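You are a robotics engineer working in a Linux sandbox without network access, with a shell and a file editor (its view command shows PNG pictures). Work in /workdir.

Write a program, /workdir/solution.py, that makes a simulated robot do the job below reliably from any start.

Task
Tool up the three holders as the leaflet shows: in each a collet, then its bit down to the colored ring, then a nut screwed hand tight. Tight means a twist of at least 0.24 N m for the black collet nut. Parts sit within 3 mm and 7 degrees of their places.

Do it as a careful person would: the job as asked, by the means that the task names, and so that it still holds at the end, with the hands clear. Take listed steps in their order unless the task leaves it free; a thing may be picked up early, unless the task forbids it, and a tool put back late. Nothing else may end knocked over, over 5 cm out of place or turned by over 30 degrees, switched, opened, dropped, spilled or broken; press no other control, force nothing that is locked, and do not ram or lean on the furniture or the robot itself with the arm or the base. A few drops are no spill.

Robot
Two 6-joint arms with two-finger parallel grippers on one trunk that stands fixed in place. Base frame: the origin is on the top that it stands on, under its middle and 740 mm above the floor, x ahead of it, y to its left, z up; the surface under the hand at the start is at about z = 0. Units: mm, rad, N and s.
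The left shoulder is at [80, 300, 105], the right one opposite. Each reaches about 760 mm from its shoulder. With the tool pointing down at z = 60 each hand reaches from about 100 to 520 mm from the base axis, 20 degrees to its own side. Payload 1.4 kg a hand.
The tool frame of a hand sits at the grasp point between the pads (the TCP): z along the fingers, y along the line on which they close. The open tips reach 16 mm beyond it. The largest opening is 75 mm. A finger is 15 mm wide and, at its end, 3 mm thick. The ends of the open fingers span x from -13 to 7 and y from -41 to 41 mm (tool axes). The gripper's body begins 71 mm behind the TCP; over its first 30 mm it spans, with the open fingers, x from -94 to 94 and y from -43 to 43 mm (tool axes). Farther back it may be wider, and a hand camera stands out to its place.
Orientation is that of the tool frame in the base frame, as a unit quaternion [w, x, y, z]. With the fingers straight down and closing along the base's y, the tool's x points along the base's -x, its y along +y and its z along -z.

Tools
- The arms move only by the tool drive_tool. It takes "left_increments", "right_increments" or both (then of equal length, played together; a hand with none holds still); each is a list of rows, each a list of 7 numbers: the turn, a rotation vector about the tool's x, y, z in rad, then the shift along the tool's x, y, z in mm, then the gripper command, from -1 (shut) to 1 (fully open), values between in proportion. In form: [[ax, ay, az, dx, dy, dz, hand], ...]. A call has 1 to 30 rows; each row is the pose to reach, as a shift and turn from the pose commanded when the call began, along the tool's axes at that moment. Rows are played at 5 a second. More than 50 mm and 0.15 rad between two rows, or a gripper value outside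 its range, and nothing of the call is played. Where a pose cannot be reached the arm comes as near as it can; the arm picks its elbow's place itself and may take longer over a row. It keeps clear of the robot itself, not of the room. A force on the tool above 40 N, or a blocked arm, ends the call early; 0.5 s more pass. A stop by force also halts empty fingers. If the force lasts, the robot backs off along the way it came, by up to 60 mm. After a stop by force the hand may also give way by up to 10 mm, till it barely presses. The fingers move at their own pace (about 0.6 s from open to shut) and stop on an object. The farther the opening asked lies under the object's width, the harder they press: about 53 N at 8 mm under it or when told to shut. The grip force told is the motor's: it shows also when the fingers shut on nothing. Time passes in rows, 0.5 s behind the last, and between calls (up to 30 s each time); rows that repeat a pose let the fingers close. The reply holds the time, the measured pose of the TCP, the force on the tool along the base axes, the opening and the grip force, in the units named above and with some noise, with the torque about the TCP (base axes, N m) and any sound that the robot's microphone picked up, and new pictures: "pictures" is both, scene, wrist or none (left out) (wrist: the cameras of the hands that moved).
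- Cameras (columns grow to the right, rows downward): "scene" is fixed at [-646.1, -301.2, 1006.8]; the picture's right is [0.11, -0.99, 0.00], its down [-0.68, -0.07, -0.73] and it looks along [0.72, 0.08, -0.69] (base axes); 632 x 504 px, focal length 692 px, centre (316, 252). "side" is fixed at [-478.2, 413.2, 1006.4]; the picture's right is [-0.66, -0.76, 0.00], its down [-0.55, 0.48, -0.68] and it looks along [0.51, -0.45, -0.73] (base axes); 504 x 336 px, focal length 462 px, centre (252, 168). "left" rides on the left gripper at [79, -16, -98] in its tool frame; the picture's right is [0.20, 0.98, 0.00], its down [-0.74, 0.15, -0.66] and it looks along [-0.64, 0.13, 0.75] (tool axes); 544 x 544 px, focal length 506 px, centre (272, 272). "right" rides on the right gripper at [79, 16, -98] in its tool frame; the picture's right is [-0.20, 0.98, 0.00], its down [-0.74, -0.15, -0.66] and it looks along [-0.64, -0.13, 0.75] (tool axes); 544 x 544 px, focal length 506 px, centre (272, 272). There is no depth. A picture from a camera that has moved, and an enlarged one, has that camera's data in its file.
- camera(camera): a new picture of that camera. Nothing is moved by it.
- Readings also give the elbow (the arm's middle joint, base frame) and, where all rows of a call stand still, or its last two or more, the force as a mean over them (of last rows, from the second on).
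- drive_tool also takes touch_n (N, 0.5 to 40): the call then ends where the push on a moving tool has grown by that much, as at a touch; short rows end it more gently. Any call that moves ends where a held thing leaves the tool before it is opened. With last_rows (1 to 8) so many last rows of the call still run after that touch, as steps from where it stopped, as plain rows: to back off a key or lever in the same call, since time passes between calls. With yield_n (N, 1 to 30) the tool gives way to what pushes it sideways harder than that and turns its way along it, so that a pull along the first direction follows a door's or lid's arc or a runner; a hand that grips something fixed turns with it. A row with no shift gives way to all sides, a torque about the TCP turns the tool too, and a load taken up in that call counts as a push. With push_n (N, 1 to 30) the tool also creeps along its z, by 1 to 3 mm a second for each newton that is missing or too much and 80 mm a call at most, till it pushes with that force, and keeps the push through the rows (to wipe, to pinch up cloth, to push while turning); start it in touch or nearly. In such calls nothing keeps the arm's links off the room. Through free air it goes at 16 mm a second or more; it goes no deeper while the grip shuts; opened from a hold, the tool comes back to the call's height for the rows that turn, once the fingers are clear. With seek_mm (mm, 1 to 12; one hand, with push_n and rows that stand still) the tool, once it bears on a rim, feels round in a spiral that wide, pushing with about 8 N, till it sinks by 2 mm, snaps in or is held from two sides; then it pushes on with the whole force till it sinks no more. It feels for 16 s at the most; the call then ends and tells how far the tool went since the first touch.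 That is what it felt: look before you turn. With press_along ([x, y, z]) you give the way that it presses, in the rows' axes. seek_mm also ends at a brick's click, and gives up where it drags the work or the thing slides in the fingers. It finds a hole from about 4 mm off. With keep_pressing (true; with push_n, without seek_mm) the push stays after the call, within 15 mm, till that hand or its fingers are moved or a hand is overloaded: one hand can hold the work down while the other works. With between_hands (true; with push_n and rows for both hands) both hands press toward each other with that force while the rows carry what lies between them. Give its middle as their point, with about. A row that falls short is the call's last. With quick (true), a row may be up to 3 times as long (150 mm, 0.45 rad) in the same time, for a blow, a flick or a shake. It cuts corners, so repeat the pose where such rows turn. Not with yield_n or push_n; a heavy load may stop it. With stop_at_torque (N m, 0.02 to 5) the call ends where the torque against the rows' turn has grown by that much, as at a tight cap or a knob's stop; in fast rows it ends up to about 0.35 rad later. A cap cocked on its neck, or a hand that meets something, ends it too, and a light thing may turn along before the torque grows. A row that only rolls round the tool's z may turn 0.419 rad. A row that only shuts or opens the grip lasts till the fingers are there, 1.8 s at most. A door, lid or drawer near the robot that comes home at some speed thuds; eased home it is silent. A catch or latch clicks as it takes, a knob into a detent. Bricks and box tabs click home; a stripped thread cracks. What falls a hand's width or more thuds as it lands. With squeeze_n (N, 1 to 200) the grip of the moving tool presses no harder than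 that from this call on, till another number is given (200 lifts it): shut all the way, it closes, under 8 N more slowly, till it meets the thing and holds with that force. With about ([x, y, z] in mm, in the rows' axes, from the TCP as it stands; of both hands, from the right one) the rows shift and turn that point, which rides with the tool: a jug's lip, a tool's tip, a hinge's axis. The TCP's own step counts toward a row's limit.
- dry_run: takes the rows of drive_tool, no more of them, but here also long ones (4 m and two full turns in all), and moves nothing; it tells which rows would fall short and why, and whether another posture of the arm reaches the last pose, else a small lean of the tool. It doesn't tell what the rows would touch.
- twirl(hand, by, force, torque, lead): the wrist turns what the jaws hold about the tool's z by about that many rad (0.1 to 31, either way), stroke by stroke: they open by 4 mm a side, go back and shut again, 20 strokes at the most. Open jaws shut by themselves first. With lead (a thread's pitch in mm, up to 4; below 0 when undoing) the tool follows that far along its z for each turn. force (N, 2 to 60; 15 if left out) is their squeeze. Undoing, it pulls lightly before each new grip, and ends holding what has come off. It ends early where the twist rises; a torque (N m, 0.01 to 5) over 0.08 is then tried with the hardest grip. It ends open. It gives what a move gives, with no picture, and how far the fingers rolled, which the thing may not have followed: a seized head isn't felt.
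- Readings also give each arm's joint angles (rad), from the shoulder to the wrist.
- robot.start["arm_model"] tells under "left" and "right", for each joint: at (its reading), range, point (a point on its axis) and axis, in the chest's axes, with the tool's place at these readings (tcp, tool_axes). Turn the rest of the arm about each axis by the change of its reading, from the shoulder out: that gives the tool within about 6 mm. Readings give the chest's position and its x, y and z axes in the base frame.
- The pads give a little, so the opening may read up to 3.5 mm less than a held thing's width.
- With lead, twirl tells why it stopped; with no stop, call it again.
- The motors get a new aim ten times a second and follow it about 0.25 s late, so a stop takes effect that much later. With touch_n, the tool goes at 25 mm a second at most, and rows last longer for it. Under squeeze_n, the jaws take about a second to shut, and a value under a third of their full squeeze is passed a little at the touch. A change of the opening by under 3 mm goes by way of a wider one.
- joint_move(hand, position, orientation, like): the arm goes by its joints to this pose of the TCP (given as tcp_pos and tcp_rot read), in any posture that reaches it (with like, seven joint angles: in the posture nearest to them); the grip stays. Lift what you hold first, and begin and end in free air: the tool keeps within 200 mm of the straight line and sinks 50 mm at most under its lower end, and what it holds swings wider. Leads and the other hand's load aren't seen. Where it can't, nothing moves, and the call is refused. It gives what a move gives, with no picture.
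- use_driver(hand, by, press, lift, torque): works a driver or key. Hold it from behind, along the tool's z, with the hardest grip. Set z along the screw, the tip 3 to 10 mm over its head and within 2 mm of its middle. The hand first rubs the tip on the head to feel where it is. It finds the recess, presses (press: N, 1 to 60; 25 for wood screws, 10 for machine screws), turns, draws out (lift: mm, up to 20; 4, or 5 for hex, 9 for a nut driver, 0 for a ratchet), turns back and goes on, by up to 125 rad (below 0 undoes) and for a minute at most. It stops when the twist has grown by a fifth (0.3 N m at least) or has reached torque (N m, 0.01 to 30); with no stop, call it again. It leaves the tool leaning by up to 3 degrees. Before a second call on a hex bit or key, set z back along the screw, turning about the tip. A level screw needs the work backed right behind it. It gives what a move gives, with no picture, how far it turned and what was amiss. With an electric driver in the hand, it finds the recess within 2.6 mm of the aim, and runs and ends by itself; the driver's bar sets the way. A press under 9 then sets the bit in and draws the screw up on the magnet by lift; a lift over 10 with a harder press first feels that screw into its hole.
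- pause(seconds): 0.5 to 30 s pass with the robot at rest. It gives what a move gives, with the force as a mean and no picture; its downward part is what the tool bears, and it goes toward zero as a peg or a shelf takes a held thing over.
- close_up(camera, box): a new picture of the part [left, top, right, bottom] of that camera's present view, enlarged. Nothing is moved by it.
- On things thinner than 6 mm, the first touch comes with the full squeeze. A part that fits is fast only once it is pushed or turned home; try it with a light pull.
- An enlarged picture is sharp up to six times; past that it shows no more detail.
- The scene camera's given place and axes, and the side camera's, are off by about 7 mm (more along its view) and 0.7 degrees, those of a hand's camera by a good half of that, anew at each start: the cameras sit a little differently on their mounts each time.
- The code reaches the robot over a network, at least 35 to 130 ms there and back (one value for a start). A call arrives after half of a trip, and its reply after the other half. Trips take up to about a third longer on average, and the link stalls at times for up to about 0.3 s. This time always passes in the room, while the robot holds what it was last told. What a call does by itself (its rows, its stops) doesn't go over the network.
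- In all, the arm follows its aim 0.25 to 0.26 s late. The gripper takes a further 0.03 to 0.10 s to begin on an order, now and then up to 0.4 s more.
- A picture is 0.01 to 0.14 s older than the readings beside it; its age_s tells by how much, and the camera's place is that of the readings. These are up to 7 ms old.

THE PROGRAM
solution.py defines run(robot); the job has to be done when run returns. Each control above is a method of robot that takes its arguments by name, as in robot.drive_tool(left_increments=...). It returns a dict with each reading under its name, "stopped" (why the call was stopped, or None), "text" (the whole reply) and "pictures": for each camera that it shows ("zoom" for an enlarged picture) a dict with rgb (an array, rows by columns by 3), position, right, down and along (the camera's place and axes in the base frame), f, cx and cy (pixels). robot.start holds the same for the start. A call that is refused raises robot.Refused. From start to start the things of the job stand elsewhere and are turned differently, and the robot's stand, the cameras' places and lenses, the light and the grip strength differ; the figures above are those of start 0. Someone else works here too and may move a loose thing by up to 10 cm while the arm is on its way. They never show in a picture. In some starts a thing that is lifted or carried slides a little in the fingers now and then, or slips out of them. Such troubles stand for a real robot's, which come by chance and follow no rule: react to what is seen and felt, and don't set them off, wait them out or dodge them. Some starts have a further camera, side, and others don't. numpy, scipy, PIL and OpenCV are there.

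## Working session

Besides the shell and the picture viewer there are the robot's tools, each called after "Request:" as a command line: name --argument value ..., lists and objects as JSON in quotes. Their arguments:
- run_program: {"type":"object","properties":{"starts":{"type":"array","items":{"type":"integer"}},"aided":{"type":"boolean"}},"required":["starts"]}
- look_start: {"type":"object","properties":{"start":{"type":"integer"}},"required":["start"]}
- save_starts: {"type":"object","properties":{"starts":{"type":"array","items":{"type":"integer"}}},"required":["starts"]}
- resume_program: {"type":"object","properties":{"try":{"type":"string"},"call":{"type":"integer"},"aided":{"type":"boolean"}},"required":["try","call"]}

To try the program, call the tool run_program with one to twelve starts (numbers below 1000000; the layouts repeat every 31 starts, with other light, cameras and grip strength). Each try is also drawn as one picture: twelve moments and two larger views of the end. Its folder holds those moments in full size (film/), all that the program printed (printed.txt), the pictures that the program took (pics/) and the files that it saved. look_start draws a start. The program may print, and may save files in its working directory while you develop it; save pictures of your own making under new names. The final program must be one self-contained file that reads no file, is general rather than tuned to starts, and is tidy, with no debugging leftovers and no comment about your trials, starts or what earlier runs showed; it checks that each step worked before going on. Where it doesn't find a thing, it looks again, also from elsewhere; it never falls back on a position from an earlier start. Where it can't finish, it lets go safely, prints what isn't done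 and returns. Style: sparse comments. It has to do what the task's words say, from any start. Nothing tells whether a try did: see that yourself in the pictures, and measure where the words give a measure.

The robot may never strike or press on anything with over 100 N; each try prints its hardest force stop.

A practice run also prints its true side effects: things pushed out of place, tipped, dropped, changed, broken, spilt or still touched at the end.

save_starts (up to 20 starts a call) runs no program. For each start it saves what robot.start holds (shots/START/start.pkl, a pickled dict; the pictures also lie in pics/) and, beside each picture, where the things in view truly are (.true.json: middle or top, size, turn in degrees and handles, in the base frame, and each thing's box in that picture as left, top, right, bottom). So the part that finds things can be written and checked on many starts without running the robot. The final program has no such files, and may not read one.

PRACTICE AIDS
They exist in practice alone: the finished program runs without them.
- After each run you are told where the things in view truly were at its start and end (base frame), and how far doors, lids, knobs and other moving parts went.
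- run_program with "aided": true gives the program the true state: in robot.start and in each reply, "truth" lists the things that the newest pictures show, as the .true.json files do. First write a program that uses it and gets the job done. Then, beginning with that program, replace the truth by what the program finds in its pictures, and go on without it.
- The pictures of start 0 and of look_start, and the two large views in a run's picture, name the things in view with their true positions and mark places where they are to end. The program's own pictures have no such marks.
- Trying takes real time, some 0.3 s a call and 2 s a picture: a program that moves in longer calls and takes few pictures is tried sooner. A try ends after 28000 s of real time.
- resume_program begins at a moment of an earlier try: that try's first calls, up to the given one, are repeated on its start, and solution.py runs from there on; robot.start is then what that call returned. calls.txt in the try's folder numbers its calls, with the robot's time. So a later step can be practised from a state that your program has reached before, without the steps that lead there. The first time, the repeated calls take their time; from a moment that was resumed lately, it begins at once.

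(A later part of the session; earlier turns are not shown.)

View /workdir/v/sheet0.png

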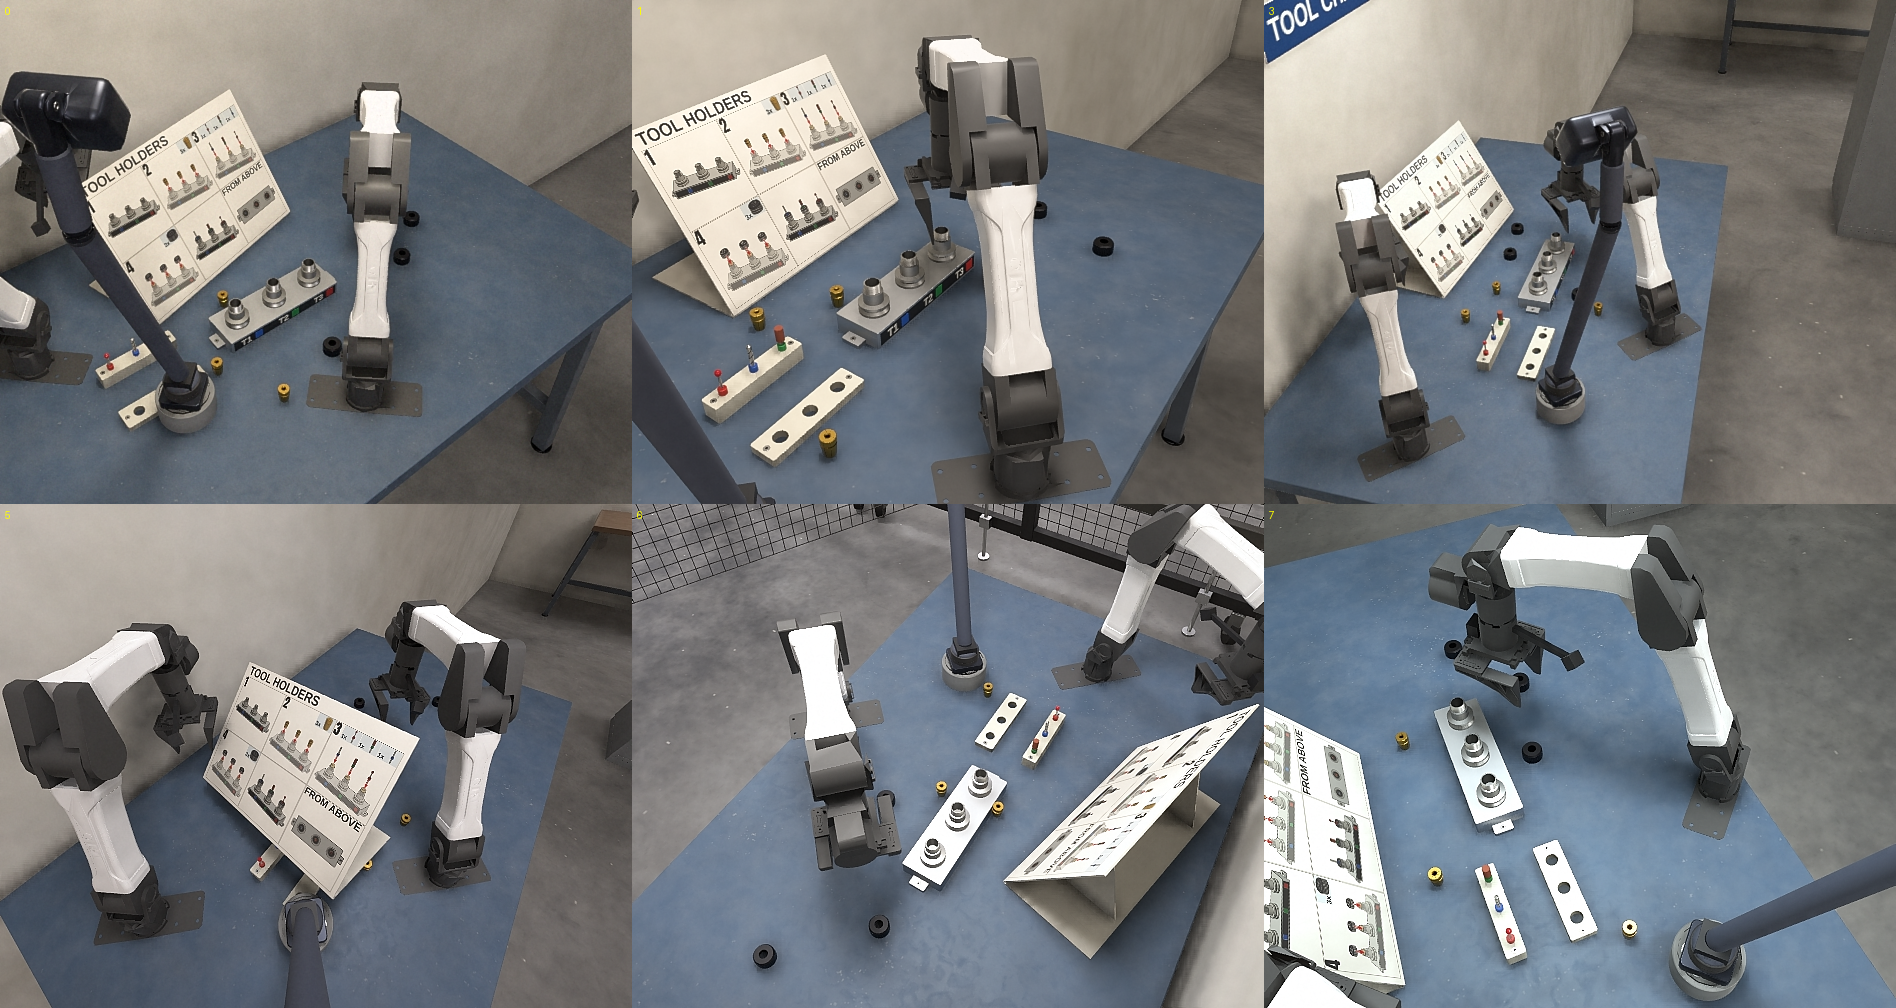

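View /workdir/v/sheet1.png

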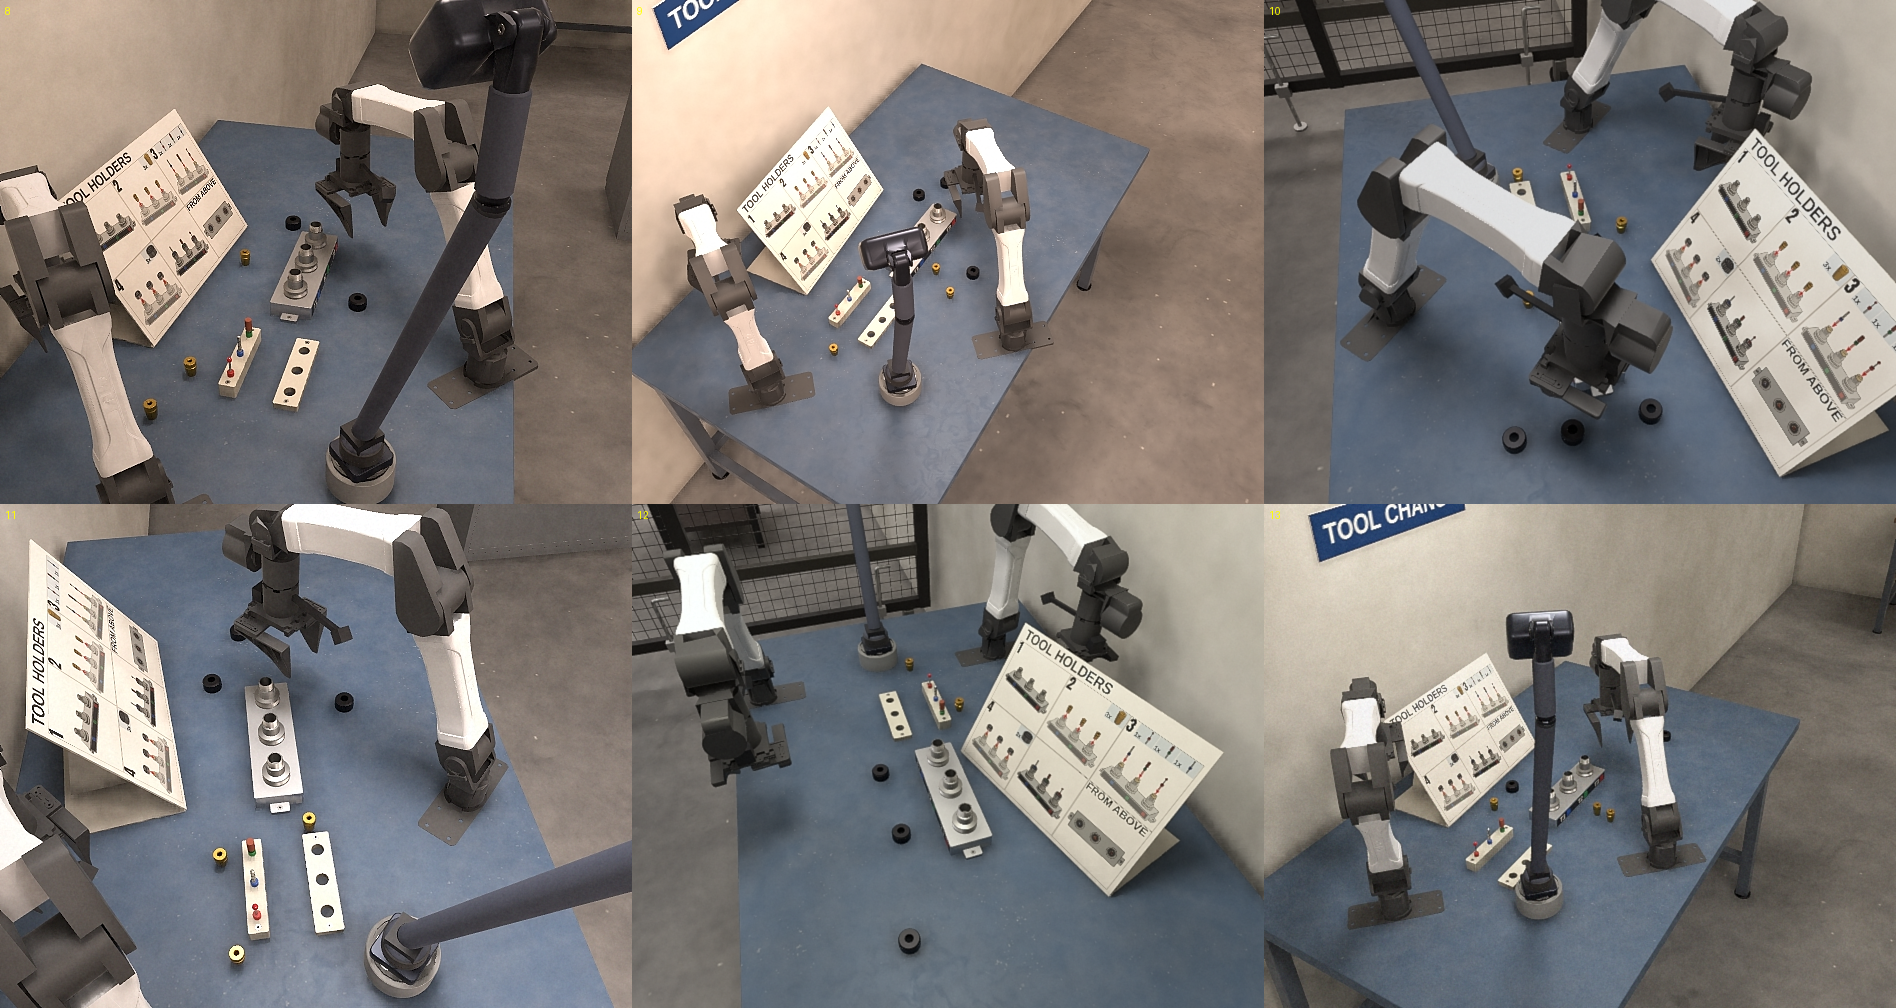

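View /workdir/v/sheet2.png

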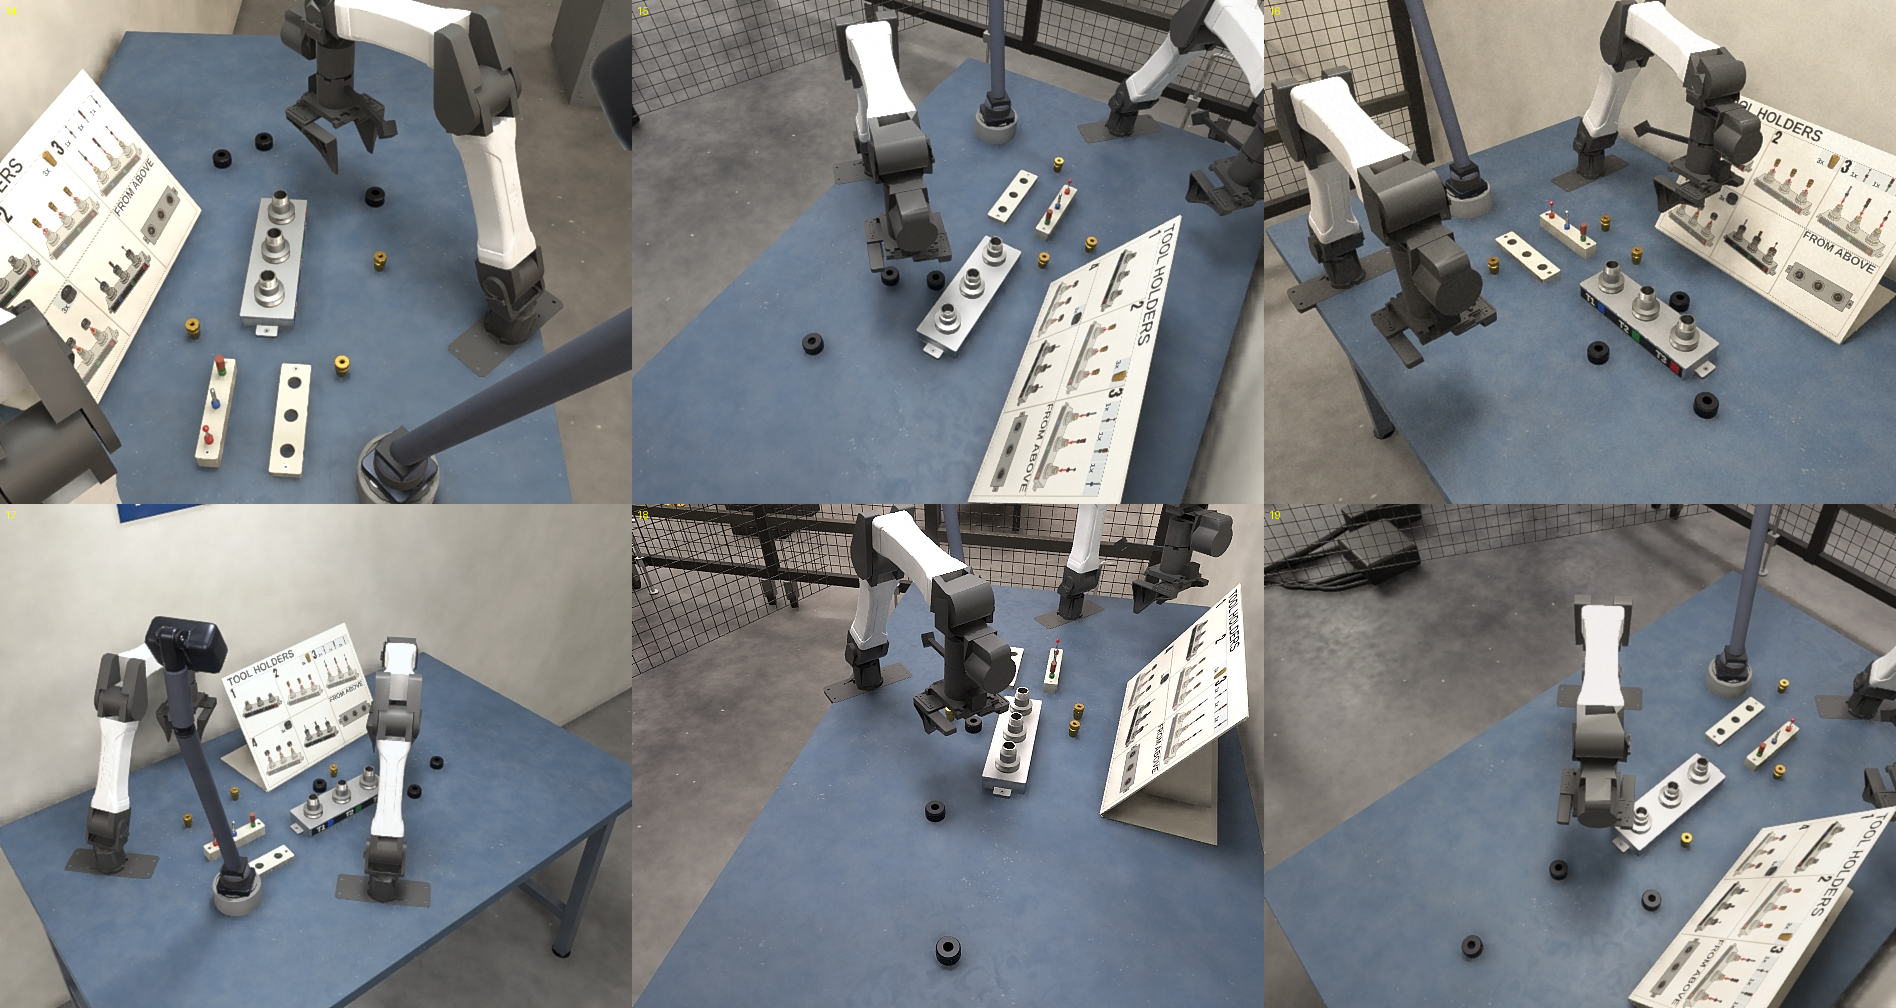

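View /workdir/v/sheet3.png

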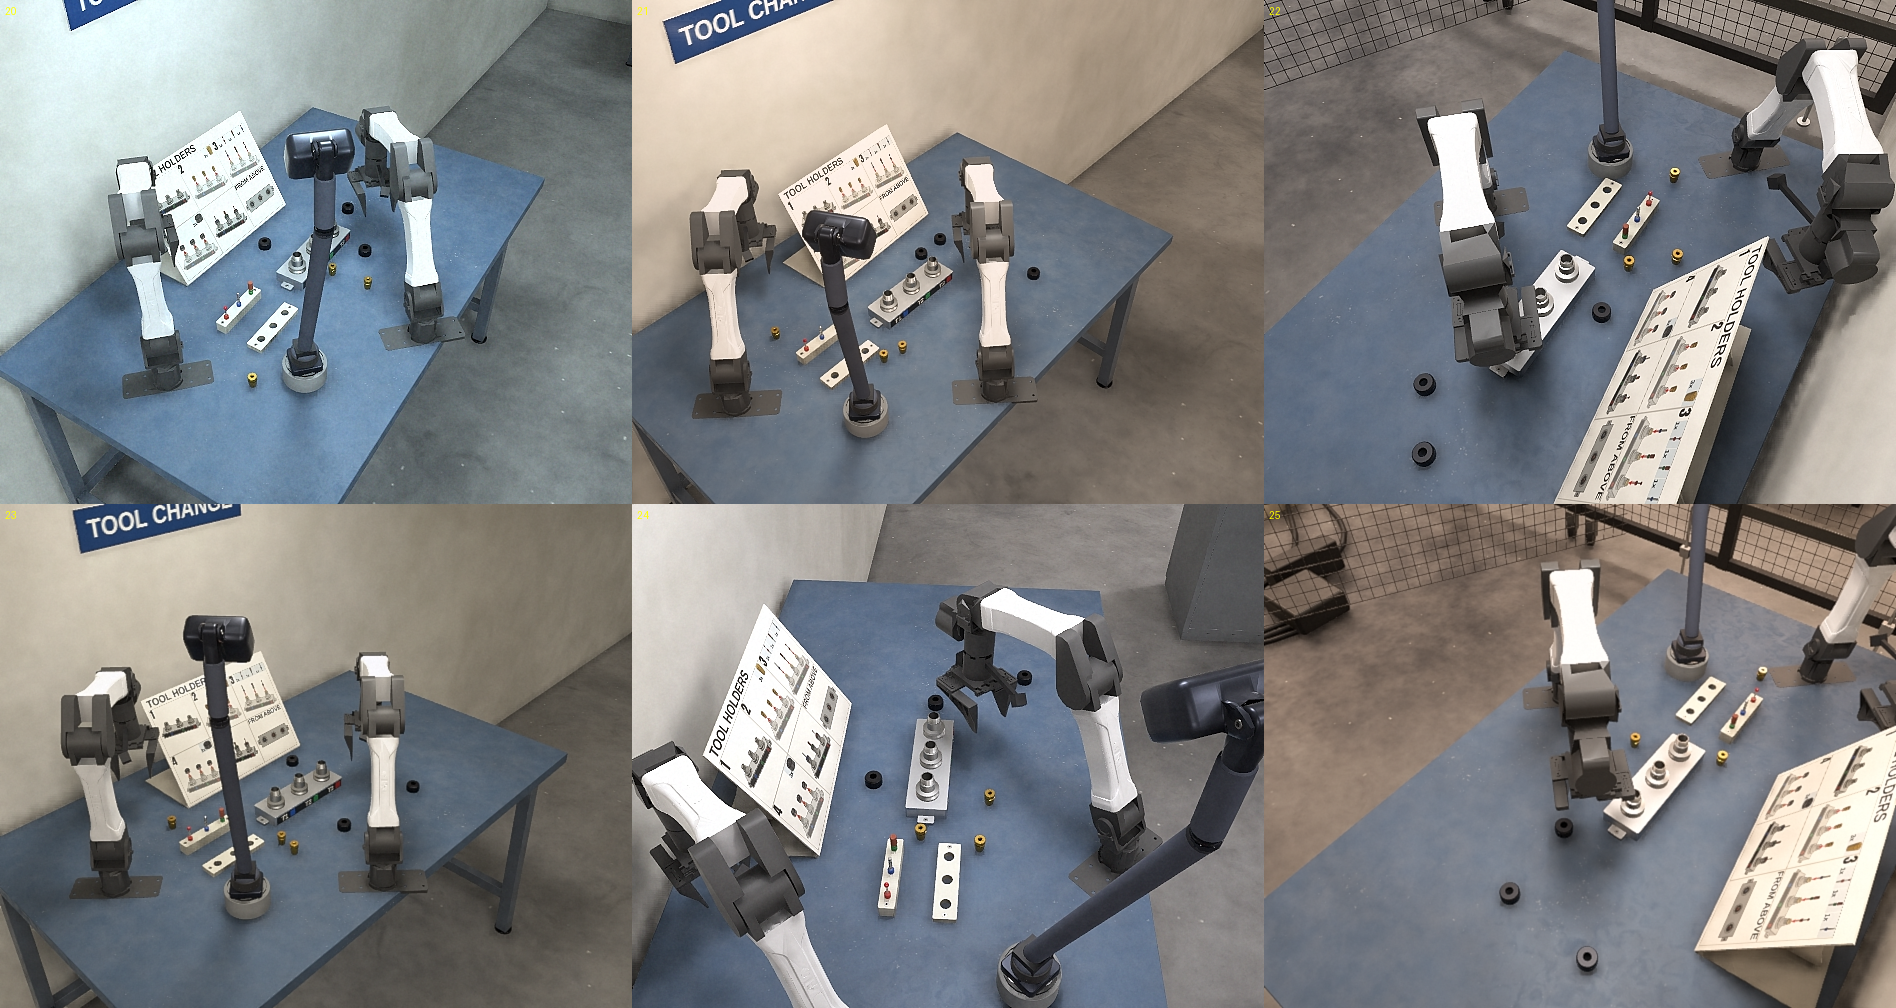

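View /workdir/v/sheet4.png

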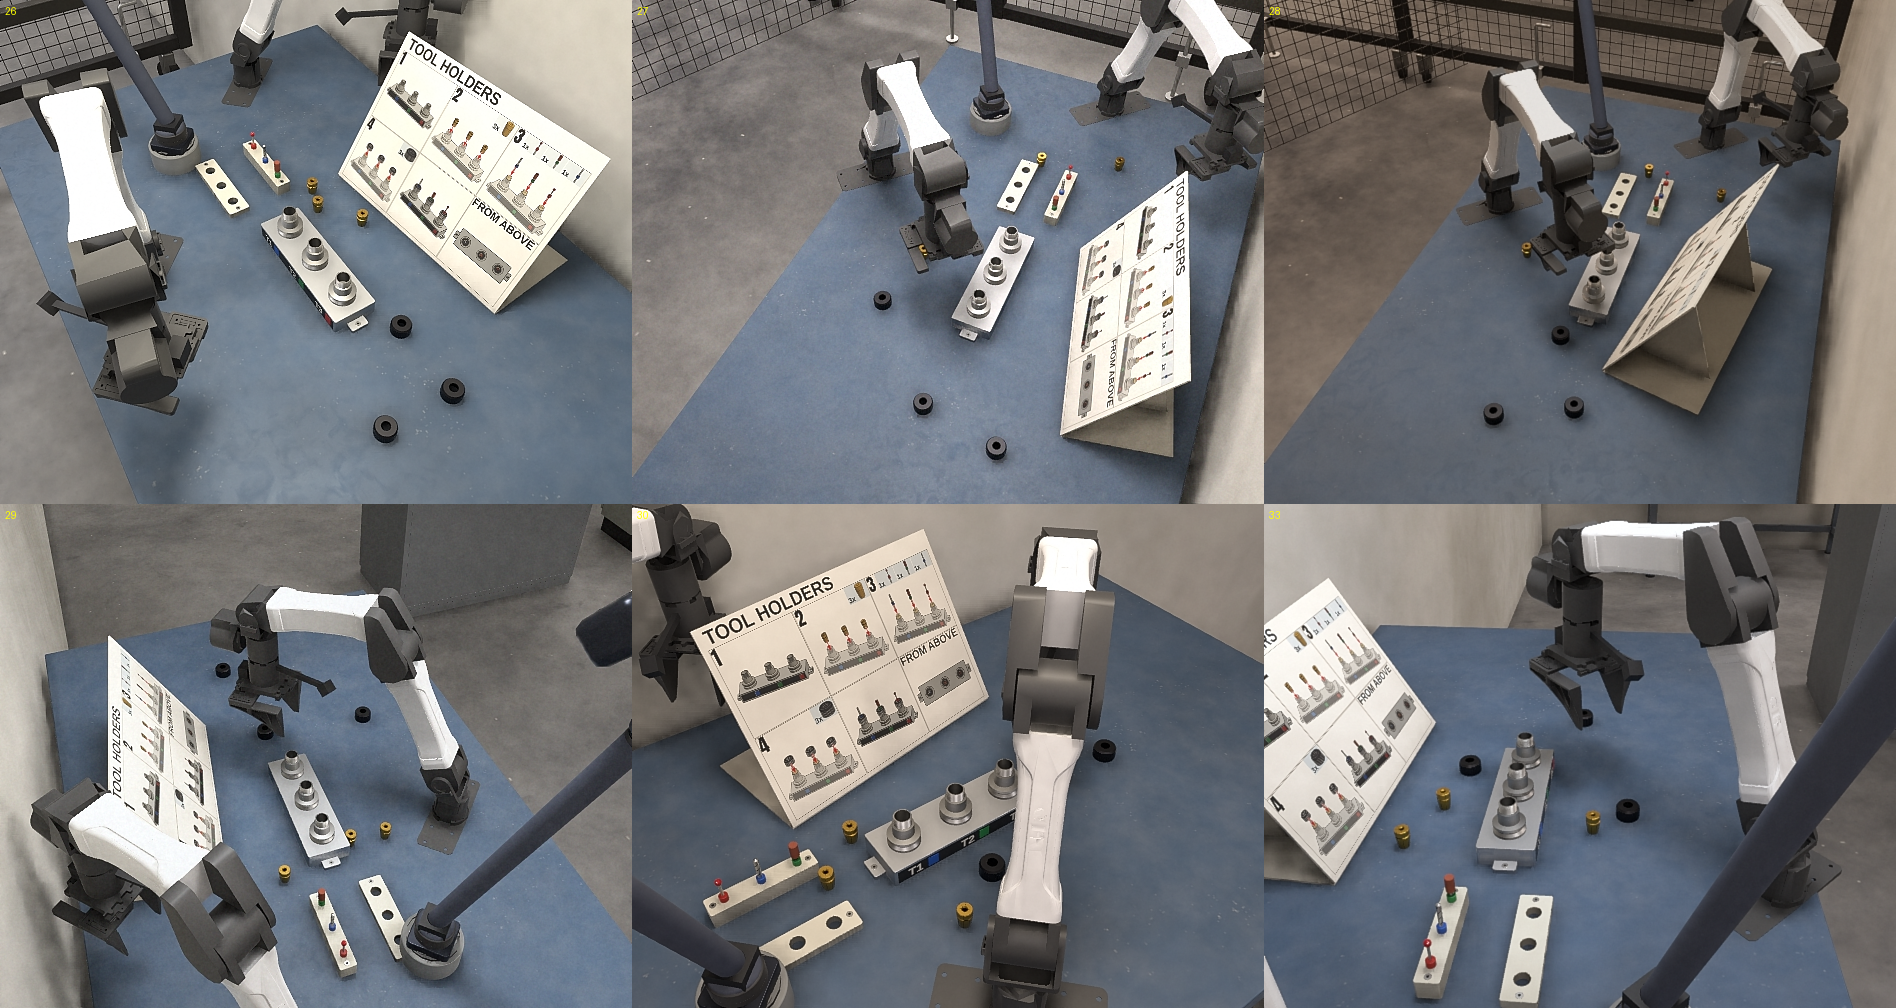

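```bash
cd /workdir; cat > /tmp/truth.py <<'E'
import pickle,glob,os,json,numpy as np
def truth(s):
    T={}
    for f in glob.glob(f'/workdir/shots/{s}/pics/*.true.json'):
        for t in json.load(open(f))['things']:
            T[(t['name'],tuple(t['centre']))]=t
    return list(T.values())
SS=sorted(int(os.path.basename(p)) for p in glob.glob('/workdir/shots/*'))
if __name__=='__main__':
  for s in SS:
    T=truth(s)
    out=f'{s:2d} '
    for n in ['spring collet','black collet nut','blue drill bit','green sanding drum','red ball probe','tooling leaflet']:
        out+=n.split()[0][:3]+':'+' '.join(f"({t['centre'][0]:.0f},{t['centre'][1]:.0f})"+(f"y{t['yaw']:.0f}" if n in('blue drill bit','tooling leaflet') else '') for t in T if t['name']==n)+' '
    print(out)
    for t in T:
        if t['tilt']!=0 or t['name'] not in ['spring collet','black collet nut','blue drill bit','green sanding drum','red ball probe','tooling leaflet']: print('   ',t)
E
python3 /tmp/truth.py
```

```text
 0 spr:(81,-35) (37,-162) (243,-11) bla:(532,-375) (408,-356) (153,-234) blu:(85,113)y-45 gre:(120,78) red:(49,148) too:(400,85)y-29 
 1 spr:(130,-86) (414,-106) (380,10) bla:(622,-486) (422,-361) (482,-562) blu:(262,7)y-45 gre:(297,-28) red:(226,42) too:(629,-22)y-42 
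 3 spr:(198,-218) (395,-46) (339,61) bla:(274,-210) (512,-142) (607,-213) blu:(226,42)y-45 gre:(262,7) red:(191,78) too:(650,-29)y-51 
 5 spr:(91,-141) (178,-256) bla:(455,-316) (607,-252) (575,-512) blu: gre: red:(120,78) too:(270,-11)y-141 
    {'name': 'tooling leaflet', 'centre': [270.0, -11.0, 180.0], 'size': [420.0, 193.0, 265.0], 'yaw': -141.0, 'tilt': 18, 'foot_top_z': [0.0, 359.0], 'box': [0, 0, 278, 289]}
 6 spr:(71,36) (300,-124) (370,-31) bla:(538,-288) (293,-233) (543,-479) blu:(226,113)y-45 gre:(262,78) red:(191,148) too:(480,169)y-59 
    {'name': 'spring collet', 'centre': [370.0, -31.0, 16.0], 'size': [21.0, 20.0, 31.0], 'yaw': 28.0, 'tilt': 1, 'foot_top_z': [0.0, 32.0]}
 7 spr:(113,-1) (591,-173) (410,30) bla:(375,-240) (622,-409) (465,-379) blu:(297,42)y-45 gre:(332,7) red:(262,78) too:(586,93)y-48 
 8 spr:(325,123) (563,-103) (269,215) bla:(324,-221) (762,-541) (634,-260) blu:(297,42)y-45 gre:(332,7) red:(262,78) too:(626,52)y-51 
 9 spr:(130,139) (310,-163) (226,-180) bla:(280,-257) (624,-270) (594,-180) blu:(262,78)y-45 gre:(297,42) red:(226,113) too:(544,124)y-39 
10 spr:(55,72) (251,-170) (303,66) bla:(522,-236) (373,-380) (439,-325) blu:(191,78)y-45 gre:(226,42) red:(156,113) too:(612,-20)y-37 
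11 spr:(179,134) (229,-92) (298,39) bla:(337,-339) (624,-365) (567,-225) blu:(226,42)y-45 gre:(262,7) red:(191,78) too:(634,-44)y-37 
12 spr:(64,69) (283,260) (252,141) bla:(398,-80) (557,-75) (758,-110) blu:(230,90)y0 gre:(280,90) red:(180,90) too:(554,256)y18 
13 spr:(349,44) (262,-202) (228,-227) bla:(422,-14) (387,-395) (553,-491) blu:(191,78)y-45 gre:(226,42) red:(156,113) too:(525,94)y-43 
14 spr:(164,-58) (267,-234) (355,65) bla:(384,-338) (634,-284) (647,-194) blu:(226,113)y-45 gre:(262,78) red:(191,148) too:(526,138)y-56 
15 spr:(166,97) (399,75) (414,-29) bla:(405,-241) (375,-324) (487,-479) blu:(297,42)y-45 gre:(332,7) red:(262,78) too:(685,-79)y-37 
16 spr:(224,-81) (373,145) (255,171) bla:(507,119) (505,-68) (679,-13) blu:(230,90)y0 gre:(280,90) red:(180,90) too:(528,348)y0 
17 spr:(308,79) (199,165) (428,-151) bla:(374,-122) (381,-357) (505,-411) blu:(156,42)y-45 gre:(191,7) red:(120,78) too:(566,-51)y-38 
18 spr:(414,21) (278,-211) (452,-25) bla:(723,-485) (327,-185) (490,-371) blu:(262,78)y-45 gre:(297,42) red:(226,113) too:(587,95)y-51 
19 spr:(19,124) (261,81) (430,-119) bla:(653,-495) (551,-186) (502,-358) blu:(191,78)y-45 gre:(226,42) red:(156,113) too:(613,-19)y-38 
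20 spr:(311,-144) (240,-218) (-1,118) bla:(564,-255) (461,8) (371,-250) blu:(226,113)y-45 gre:(262,78) red:(191,148) too:(562,136)y-48 
21 spr:(192,-86) (166,-40) (259,233) bla:(439,-453) (540,-145) (599,-202) blu:(226,113)y-45 gre:(262,78) red:(191,148) too:(632,37)y-41 
22 spr:(284,-36) (290,61) (82,124) bla:(373,-112) (442,-441) (559,-450) blu:(191,7)y-45 gre:(226,-28) red:(156,42) too:(569,-57)y-38 
23 spr:(273,206) (164,-100) (201,-70) bla:(417,-419) (559,-93) (256,-224) blu:(226,113)y-45 gre:(262,78) red:(191,148) too:(571,100)y-44 
24 spr:(312,-214) (243,-123) (335,-58) bla:(598,-322) (505,-75) (526,-535) blu:(297,42)y-45 gre:(332,7) red:(262,78) too:(642,35)y-44 
25 spr:(300,0) (231,-169) (62,168) bla:(542,-448) (422,-341) (668,-329) blu:(191,78)y-45 gre:(226,42) red:(156,113) too:(571,52)y-39 
26 spr:(296,-29) (406,-90) (318,-75) bla:(510,-305) (601,-400) (512,-482) blu:(191,7)y-45 gre:(226,-28) red:(156,42) too:(559,-32)y-40 
27 spr:(256,212) (179,52) (336,-293) bla:(652,-407) (774,-319) (414,-408) blu:(297,42)y-45 gre:(332,7) red:(262,78) too:(665,-12)y-32 
28 spr:(248,-309) (115,75) (273,183) bla:(490,-341) (600,-521) (650,-388) blu:(226,42)y-45 gre:(262,7) red:(191,78) too:(556,-77)y-55 
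29 spr:(278,-25) (152,-191) (204,-148) bla:(676,-486) (317,-480) (486,-342) blu:(156,42)y-45 gre:(191,7) red:(120,78) too:(566,-83)y-53 
    {'name': 'spring collet', 'centre': [204.0, -148.0, 16.0], 'size': [21.0, 20.0, 31.0], 'yaw': 69.0, 'tilt': 1, 'foot_top_z': [0.0, 31.0]}
30 spr:(181,-36) (154,-222) (263,-44) bla:(241,-245) (454,-315) (502,-389) blu:(156,42)y-45 gre:(191,7) red:(120,78) too:(495,7)y-34 
33 spr:(494,-66) (456,24) (306,-197) bla:(299,-260) (553,-151) (550,-392) blu:(262,78)y-45 gre:(297,42) red:(226,113) too:(653,36)y-49 
35 spr:(114,125) (242,-94) (132,-126) bla:(423,-287) (555,-216) (433,-443) blu:(226,113)y-45 gre:(262,78) red:(191,148) too:(546,67)y-38 
```

Request:
look_start --start 1

```text
time: 0.0
left_tcp_pos: [388.6, 219.7, 125.6]
left_tcp_rot: [-0.003, 0.004, 1.0, -0.01]
left_force: [-0.1, -0.2, -1.0]
left_moment: [-0.01, -0.02, -0.02]
left_finger_gap: 74.9
left_finger_force: 0.1
left_joint angles: [0.204, 0.431, 0.0, 1.299, 1.414, 1.55, 0.195]
left_elbow: [187.0, 274.0, 345.0]
right_tcp_pos: [399.2, -292.4, 122.9]
right_tcp_rot: [-0.004, 0.004, 1.0, 0.011]
right_force: [0.1, 0.9, 0.0]
right_moment: [0.01, 0.0, -0.01]
right_finger_gap: 74.9
right_finger_force: 0.1
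right_joint angles: [0.009, 0.447, 0.0, 1.286, 1.417, 1.548, 0.017]
right_elbow: [194.0, -299.1, 343.1]
chest position: [0.1, 0.1, 105.1]
chest axes: [[1.0, 0.0, 0.0], [0.0, 1.0, 0.0], [0.0, 0.0, 1.0]]
pictures: runs/003_start1/pics/000_scene.png, runs/003_start1/pics/000_right.png, runs/003_start1/pics/000_left.png, runs/003_start1/pics/000_side.png
```

View /workdir/runs/003_start1/pics/000_scene.png

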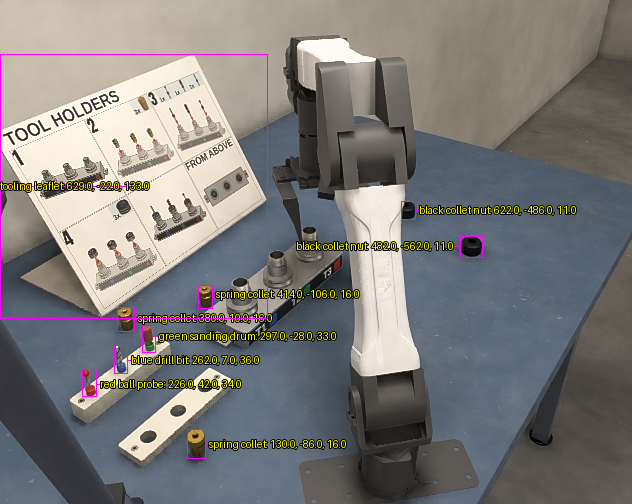

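```bash
cd /workdir; cat > /tmp/sheet2.py <<'E'
import pickle,glob,os,json,numpy as np,cv2
from PIL import Image,ImageDraw
ss=sorted(int(os.path.basename(p)) for p in glob.glob('shots/*'))
ims=[]
for s in ss:
    d=pickle.load(open(f'shots/{s}/start.pkl','rb'))
    im=Image.fromarray(d['pictures']['side']['rgb']); ImageDraw.Draw(im).text((5,5),str(s),fill=(255,255,0))
    ims.append(im)
    P=d['pictures']
    print(s,P['side']['position'],P['side']['f'],P['side']['rgb'].shape,P['right']['f'],P['left']['f'],P['right']['rgb'].shape)
for k in range(0,len(ims),16):
    W=Image.new('RGB',(504*4,336*4))
    for i,im in enumerate(ims[k:k+16]): W.paste(im,(504*(i%4),336*(i//4)))
    W.save(f'v/side{k//16}.png')
E
python3 /tmp/sheet2.py
```

```text
0 [-478.2  413.2 1006.4] 461.6 (336, 504, 3) 505.9 505.9 (544, 544, 3)
1 [235.  397.8 830.8] 312.2 (336, 504, 3) 505.9 505.9 (544, 544, 3)
3 [-310.   164.4  689. ] 431.1 (336, 504, 3) 505.9 505.9 (544, 544, 3)
5 [  91.5 -659.8  871.1] 461.6 (336, 504, 3) 505.9 505.9 (544, 544, 3)
6 [-256.4   71.2  998.6] 408.3 (336, 504, 3) 505.9 505.9 (544, 544, 3)
7 [-647.7   88.7 1504.5] 461.6 (336, 504, 3) 505.9 505.9 (544, 544, 3)
8 [-1022.8    41.8  1047.5] 461.6 (336, 504, 3) 505.9 505.9 (544, 544, 3)
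9 [ 459.9 -950.6 1190.4] 461.6 (336, 504, 3) 505.9 505.9 (544, 544, 3)
10 [-370.6  361.8 1073.9] 461.6 (336, 504, 3) 505.9 505.9 (544, 544, 3)
11 [-522.6 -118.4 1074.1] 461.6 (336, 504, 3) 505.9 505.9 (544, 544, 3)
12 [-377.6  228.  1115.5] 461.6 (336, 504, 3) 505.9 505.9 (544, 544, 3)
13 [  471.7 -1308.7   877.3] 461.6 (336, 504, 3) 505.9 505.9 (544, 544, 3)
14 [ 355.8 -902.7  730.5] 461.6 (336, 504, 3) 505.9 505.9 (544, 544, 3)
15 [-150.9 -149.5  891.4] 390.6 (336, 504, 3) 505.9 505.9 (544, 544, 3)
16 [-169.9 -353.   704.8] 449.0 (336, 504, 3) 505.9 505.9 (544, 544, 3)
17 [-338.8 -228.5  685.7] 461.6 (336, 504, 3) 505.9 505.9 (544, 544, 3)
18 [ -22.9 -272.2 1410. ] 461.6 (336, 504, 3) 505.9 505.9 (544, 544, 3)
19 [-779.3   57.   845.4] 461.6 (336, 504, 3) 505.9 505.9 (544, 544, 3)
20 [-303.4  328.1  760.6] 372.1 (336, 504, 3) 505.9 505.9 (544, 544, 3)
21 [1168.2 -534.8 1081.1] 461.6 (336, 504, 3) 505.9 505.9 (544, 544, 3)
22 [   9.  -267.5 1002.9] 436.9 (336, 504, 3) 505.9 505.9 (544, 544, 3)
23 [-313.8 -152.6  870.3] 457.4 (336, 504, 3) 505.9 505.9 (544, 544, 3)
24 [  465.7 -1134.6  1067.1] 461.6 (336, 504, 3) 505.9 505.9 (544, 544, 3)
25 [-1020.2  -185.2  1259.7] 461.6 (336, 504, 3) 505.9 505.9 (544, 544, 3)
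26 [-200.9 -136.6  894.5] 461.6 (336, 504, 3) 505.9 505.9 (544, 544, 3)
27 [ 673.2 -948.5 1197.8] 457.1 (336, 504, 3) 505.9 505.9 (544, 544, 3)
28 [-866.   331.1 1307.9] 461.6 (336, 504, 3) 505.9 505.9 (544, 544, 3)
29 [-1081.8   298.9   721.1] 461.6 (336, 504, 3) 505.9 505.9 (544, 544, 3)
30 [-364.4  855.7 1223.5] 461.6 (336, 504, 3) 505.9 505.9 (544, 544, 3)
33 [  500.6 -1279.4   803.1] 461.6 (336, 504, 3) 505.9 505.9 (544, 544, 3)
35 [-253.2  454.2 1136.6] 461.6 (336, 504, 3) 505.9 505.9 (544, 544, 3)
```

View /workdir/v/side0.png

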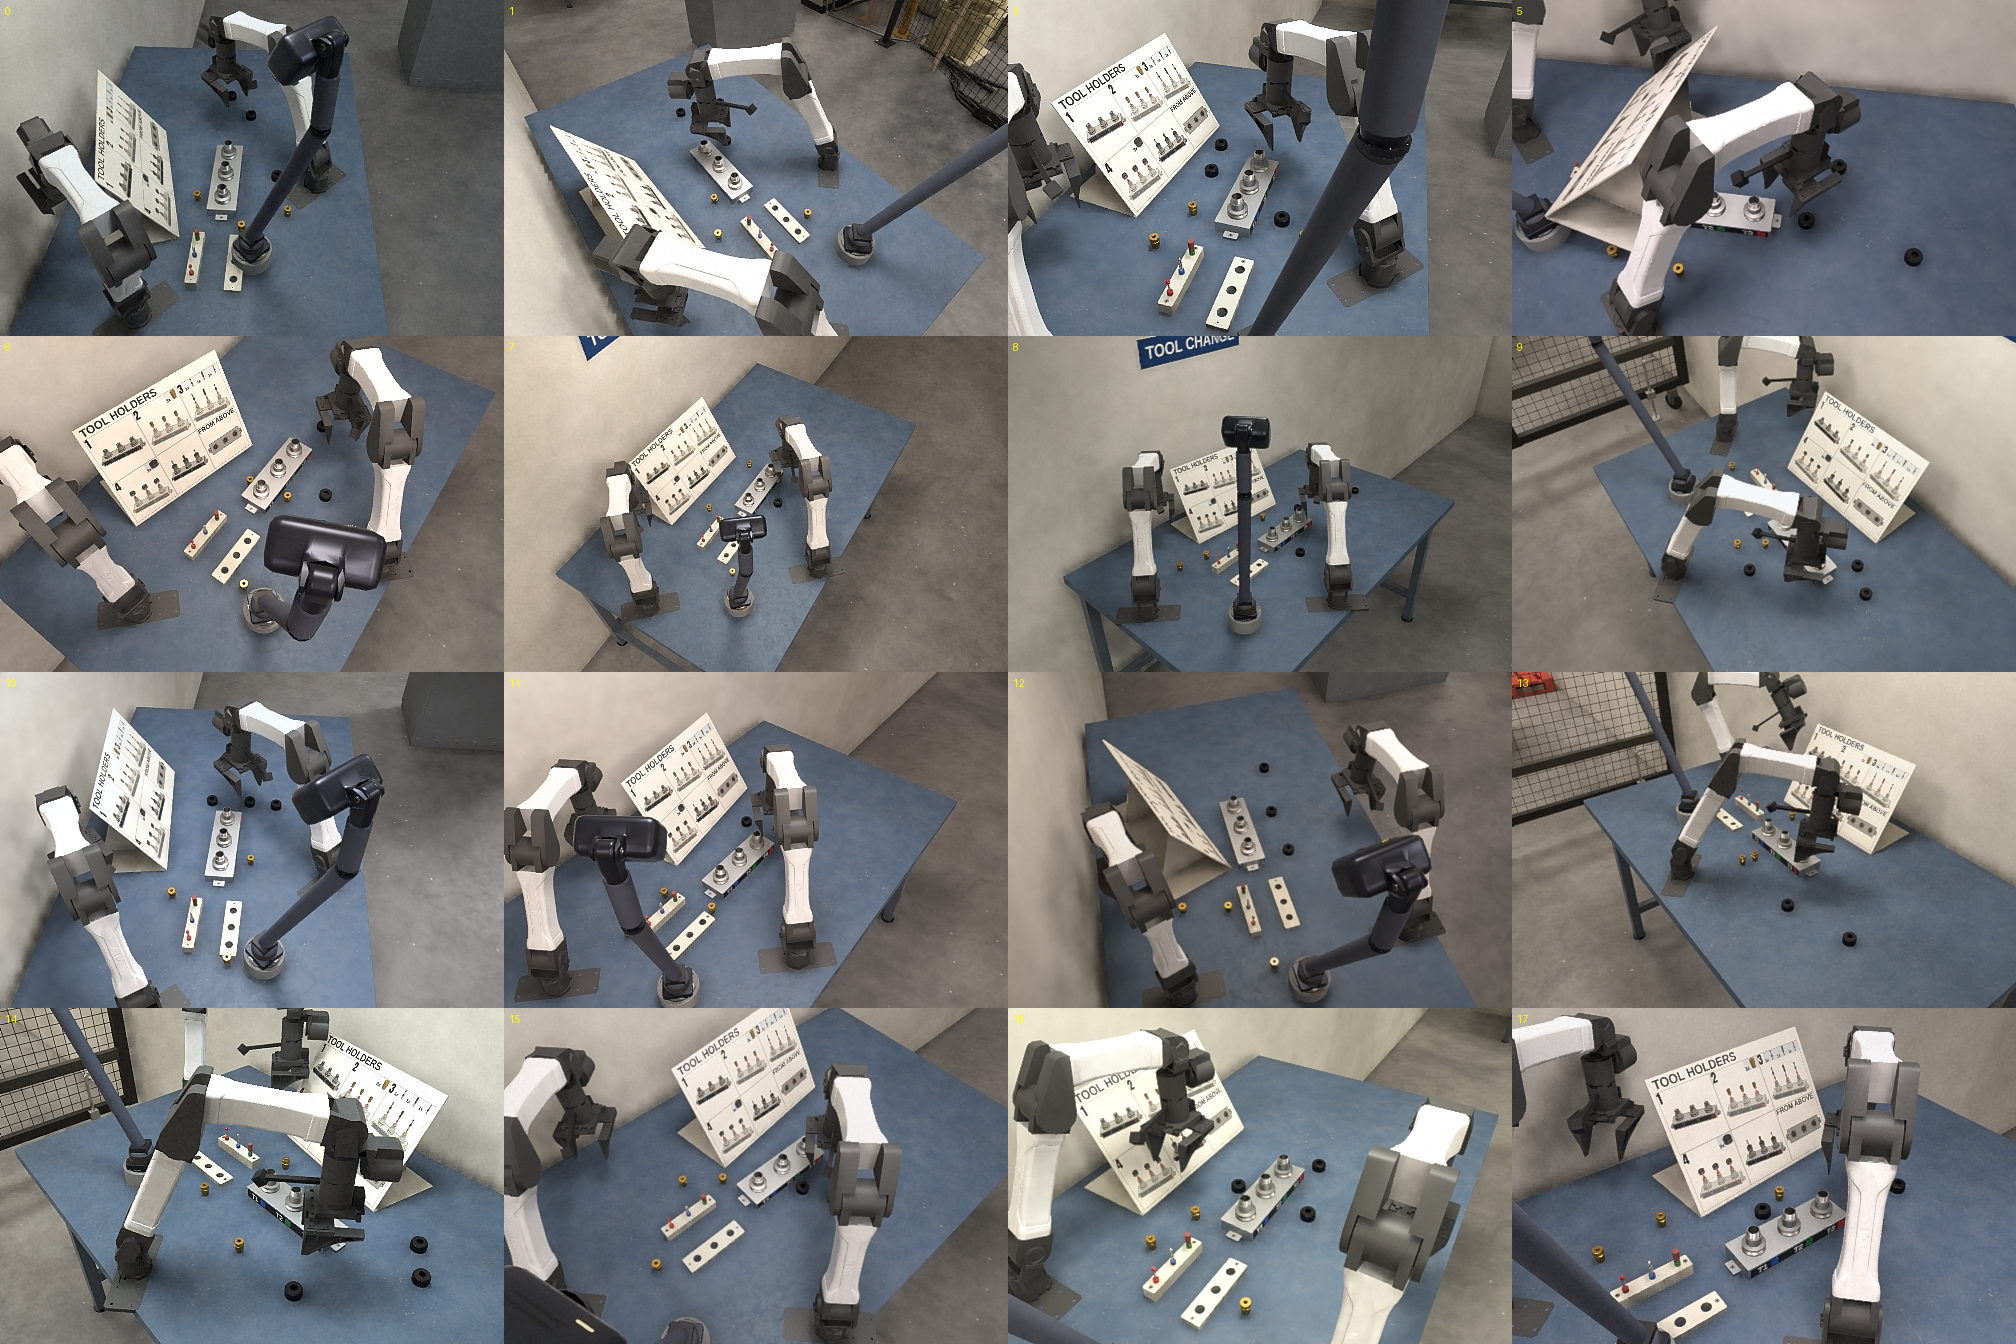

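```bash
cd /workdir; mkdir -p dev; cat > dev/kin0.py <<'E'
import pickle,numpy as np
from scipy.spatial.transform import Rotation as Rot
np.set_printoptions(precision=3,suppress=True,linewidth=150)
def home(m):
    # bring the model to q = 0
    pts=np.array(m['point'],float);ax=np.array(m['axis'],float);at=np.array(m['at']);tcp=np.array(m['tcp']);A=np.array(m['tool_axes']).T
    ref=np.array([0,0,0,np.pi/2,0,np.pi/2,0])
    for i in range(7):
        if i==2: continue
        R=Rot.from_rotvec(ax[i]/np.linalg.norm(ax[i])*(ref[i]-at[i])).as_matrix()
        for j in range(i+1,7):
            pts[j]=pts[i]+R@(pts[j]-pts[i]);ax[j]=R@ax[j]
        tcp=pts[i]+R@(tcp-pts[i]);A=R@A
    return pts,ax,tcp,A
for s in [0,1,6,26]:
    d=pickle.load(open(f'shots/{s}/start.pkl','rb'))
    for h in ['left','right']:
        p,a,t,A=home(d['arm_model'][h])
        print(s,h);print(np.c_[p,a]);print(t,A.ravel())
E
python3 dev/kin0.py
```

```text
0 left
[[ 60.    300.    -40.9     0.      0.     -1.   ]
 [ 80.002 299.958   0.      0.      1.      0.   ]
 [ 80.002 299.958   0.      0.      0.      0.   ]
 [ 80.061 299.928 264.032   0.      1.      0.   ]
 [325.018 299.999 323.958   0.      1.      0.   ]
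 [398.967 300.009 363.438   0.      0.      1.   ]
 [434.25  299.964 323.966  -1.     -0.      0.   ]]
[565.312 299.973 279.991] [-0.  0.  1.  0.  1.  0. -1. -0. -0.]
0 right
[[  60.    -300.     -40.9      0.       0.       1.   ]
 [  80.001 -300.016    0.       0.       1.       0.   ]
 [  80.001 -300.016    0.       0.       0.       0.   ]
 [  80.008 -299.94   264.047    0.       1.       0.   ]
 [ 324.98  -299.96   324.029    0.       1.       0.   ]
 [ 398.929 -299.985  363.515    0.      -0.      -1.   ]
 [ 434.285 -300.038  324.054    1.      -0.       0.   ]]
[ 565.284 -300.     280.078] [-0.  0.  1. -0.  1. -0. -1.  0.  0.]
1 left
[[ 60.    300.    -40.9     0.      0.     -1.   ]
 [ 80.024 299.956   0.     -0.      1.      0.   ]
 [ 80.024 299.956   0.      0.      0.      0.   ]
 [ 79.931 299.947 264.042  -0.      1.     -0.   ]
 [324.957 299.987 323.973  -0.      1.     -0.   ]
 [398.881 300.076 363.515  -0.     -0.      1.   ]
 [434.267 300.001 324.03   -1.     -0.     -0.   ]]
[565.26  300.011 280.034] [-0. -0.  1.  0.  1.  0. -1.  0.  0.]
1 right
[[  60.    -300.     -40.9      0.       0.       1.   ]
 [  80.001 -299.975    0.       0.       1.       0.   ]
 [  80.001 -299.975    0.       0.       0.       0.   ]
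 [  79.982 -299.966  264.076    0.       1.      -0.   ]
 [ 325.019 -299.962  323.996    0.       1.      -0.   ]
 [ 398.984 -300.002  363.431    0.      -0.      -1.   ]
 [ 434.231 -300.056  323.936    1.       0.       0.   ]]
[ 565.265 -300.007  279.979] [ 0. -0.  1.  0.  1.  0. -1.  0.  0.]
6 left
[[ 60.    300.    -40.9     0.      0.     -1.   ]
 [ 79.961 299.954   0.     -0.      1.      0.   ]
 [ 79.961 299.954   0.      0.      0.      0.   ]
 [ 80.017 299.933 264.009  -0.      1.     -0.   ]
 [324.955 299.97  323.967  -0.      1.      0.   ]
 [398.918 300.001 363.558   0.      0.      1.   ]
 [434.263 299.961 324.038  -1.      0.      0.   ]]
[565.259 299.957 279.977] [-0. -0.  1.  0.  1. -0. -1.  0. -0.]
6 right
[[  60.    -300.     -40.9      0.       0.       1.   ]
 [  80.001 -300.006    0.      -0.       1.       0.   ]
 [  80.001 -300.006    0.       0.       0.       0.   ]
 [  79.947 -299.977  264.038   -0.       1.       0.   ]
 [ 324.983 -299.968  324.012   -0.       1.       0.   ]
 [ 398.982 -299.968  363.484   -0.      -0.      -1.   ]
 [ 434.291 -300.031  324.058    1.      -0.      -0.   ]]
[ 565.275 -299.981  279.984] [-0. -0.  1. -0.  1. -0. -1. -0. -0.]
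26 left
[[ 60.    300.    -40.9     0.      0.     -1.   ]
 [ 80.024 300.026   0.      0.      1.      0.   ]
 [ 80.024 300.026   0.      0.      0.      0.   ]
 [ 79.989 300.006 264.001   0.      1.      0.   ]
 [324.913 299.992 324.049   0.      1.      0.   ]
 [398.964 300.016 363.581  -0.      0.      1.   ]
 [434.219 300.008 324.111  -1.      0.     -0.   ]]
[565.257 299.932 280.068] [ 0.  0.  1.  0.  1. -0. -1.  0.  0.]
26 right
[[  60.    -300.     -40.9      0.       0.       1.   ]
 [  80.002 -299.976    0.      -0.       1.       0.   ]
 [  80.002 -299.976    0.       0.       0.       0.   ]
 [  80.035 -299.966  264.055   -0.       1.       0.   ]
 [ 325.038 -299.985  324.048   -0.       1.      -0.   ]
 [ 399.038 -299.999  363.468   -0.       0.      -1.   ]
 [ 434.378 -299.988  323.986    1.       0.      -0.   ]]
[ 565.351 -299.965  279.986] [-0. -0.  1. -0.  1.  0. -1.  0. -0.]
```

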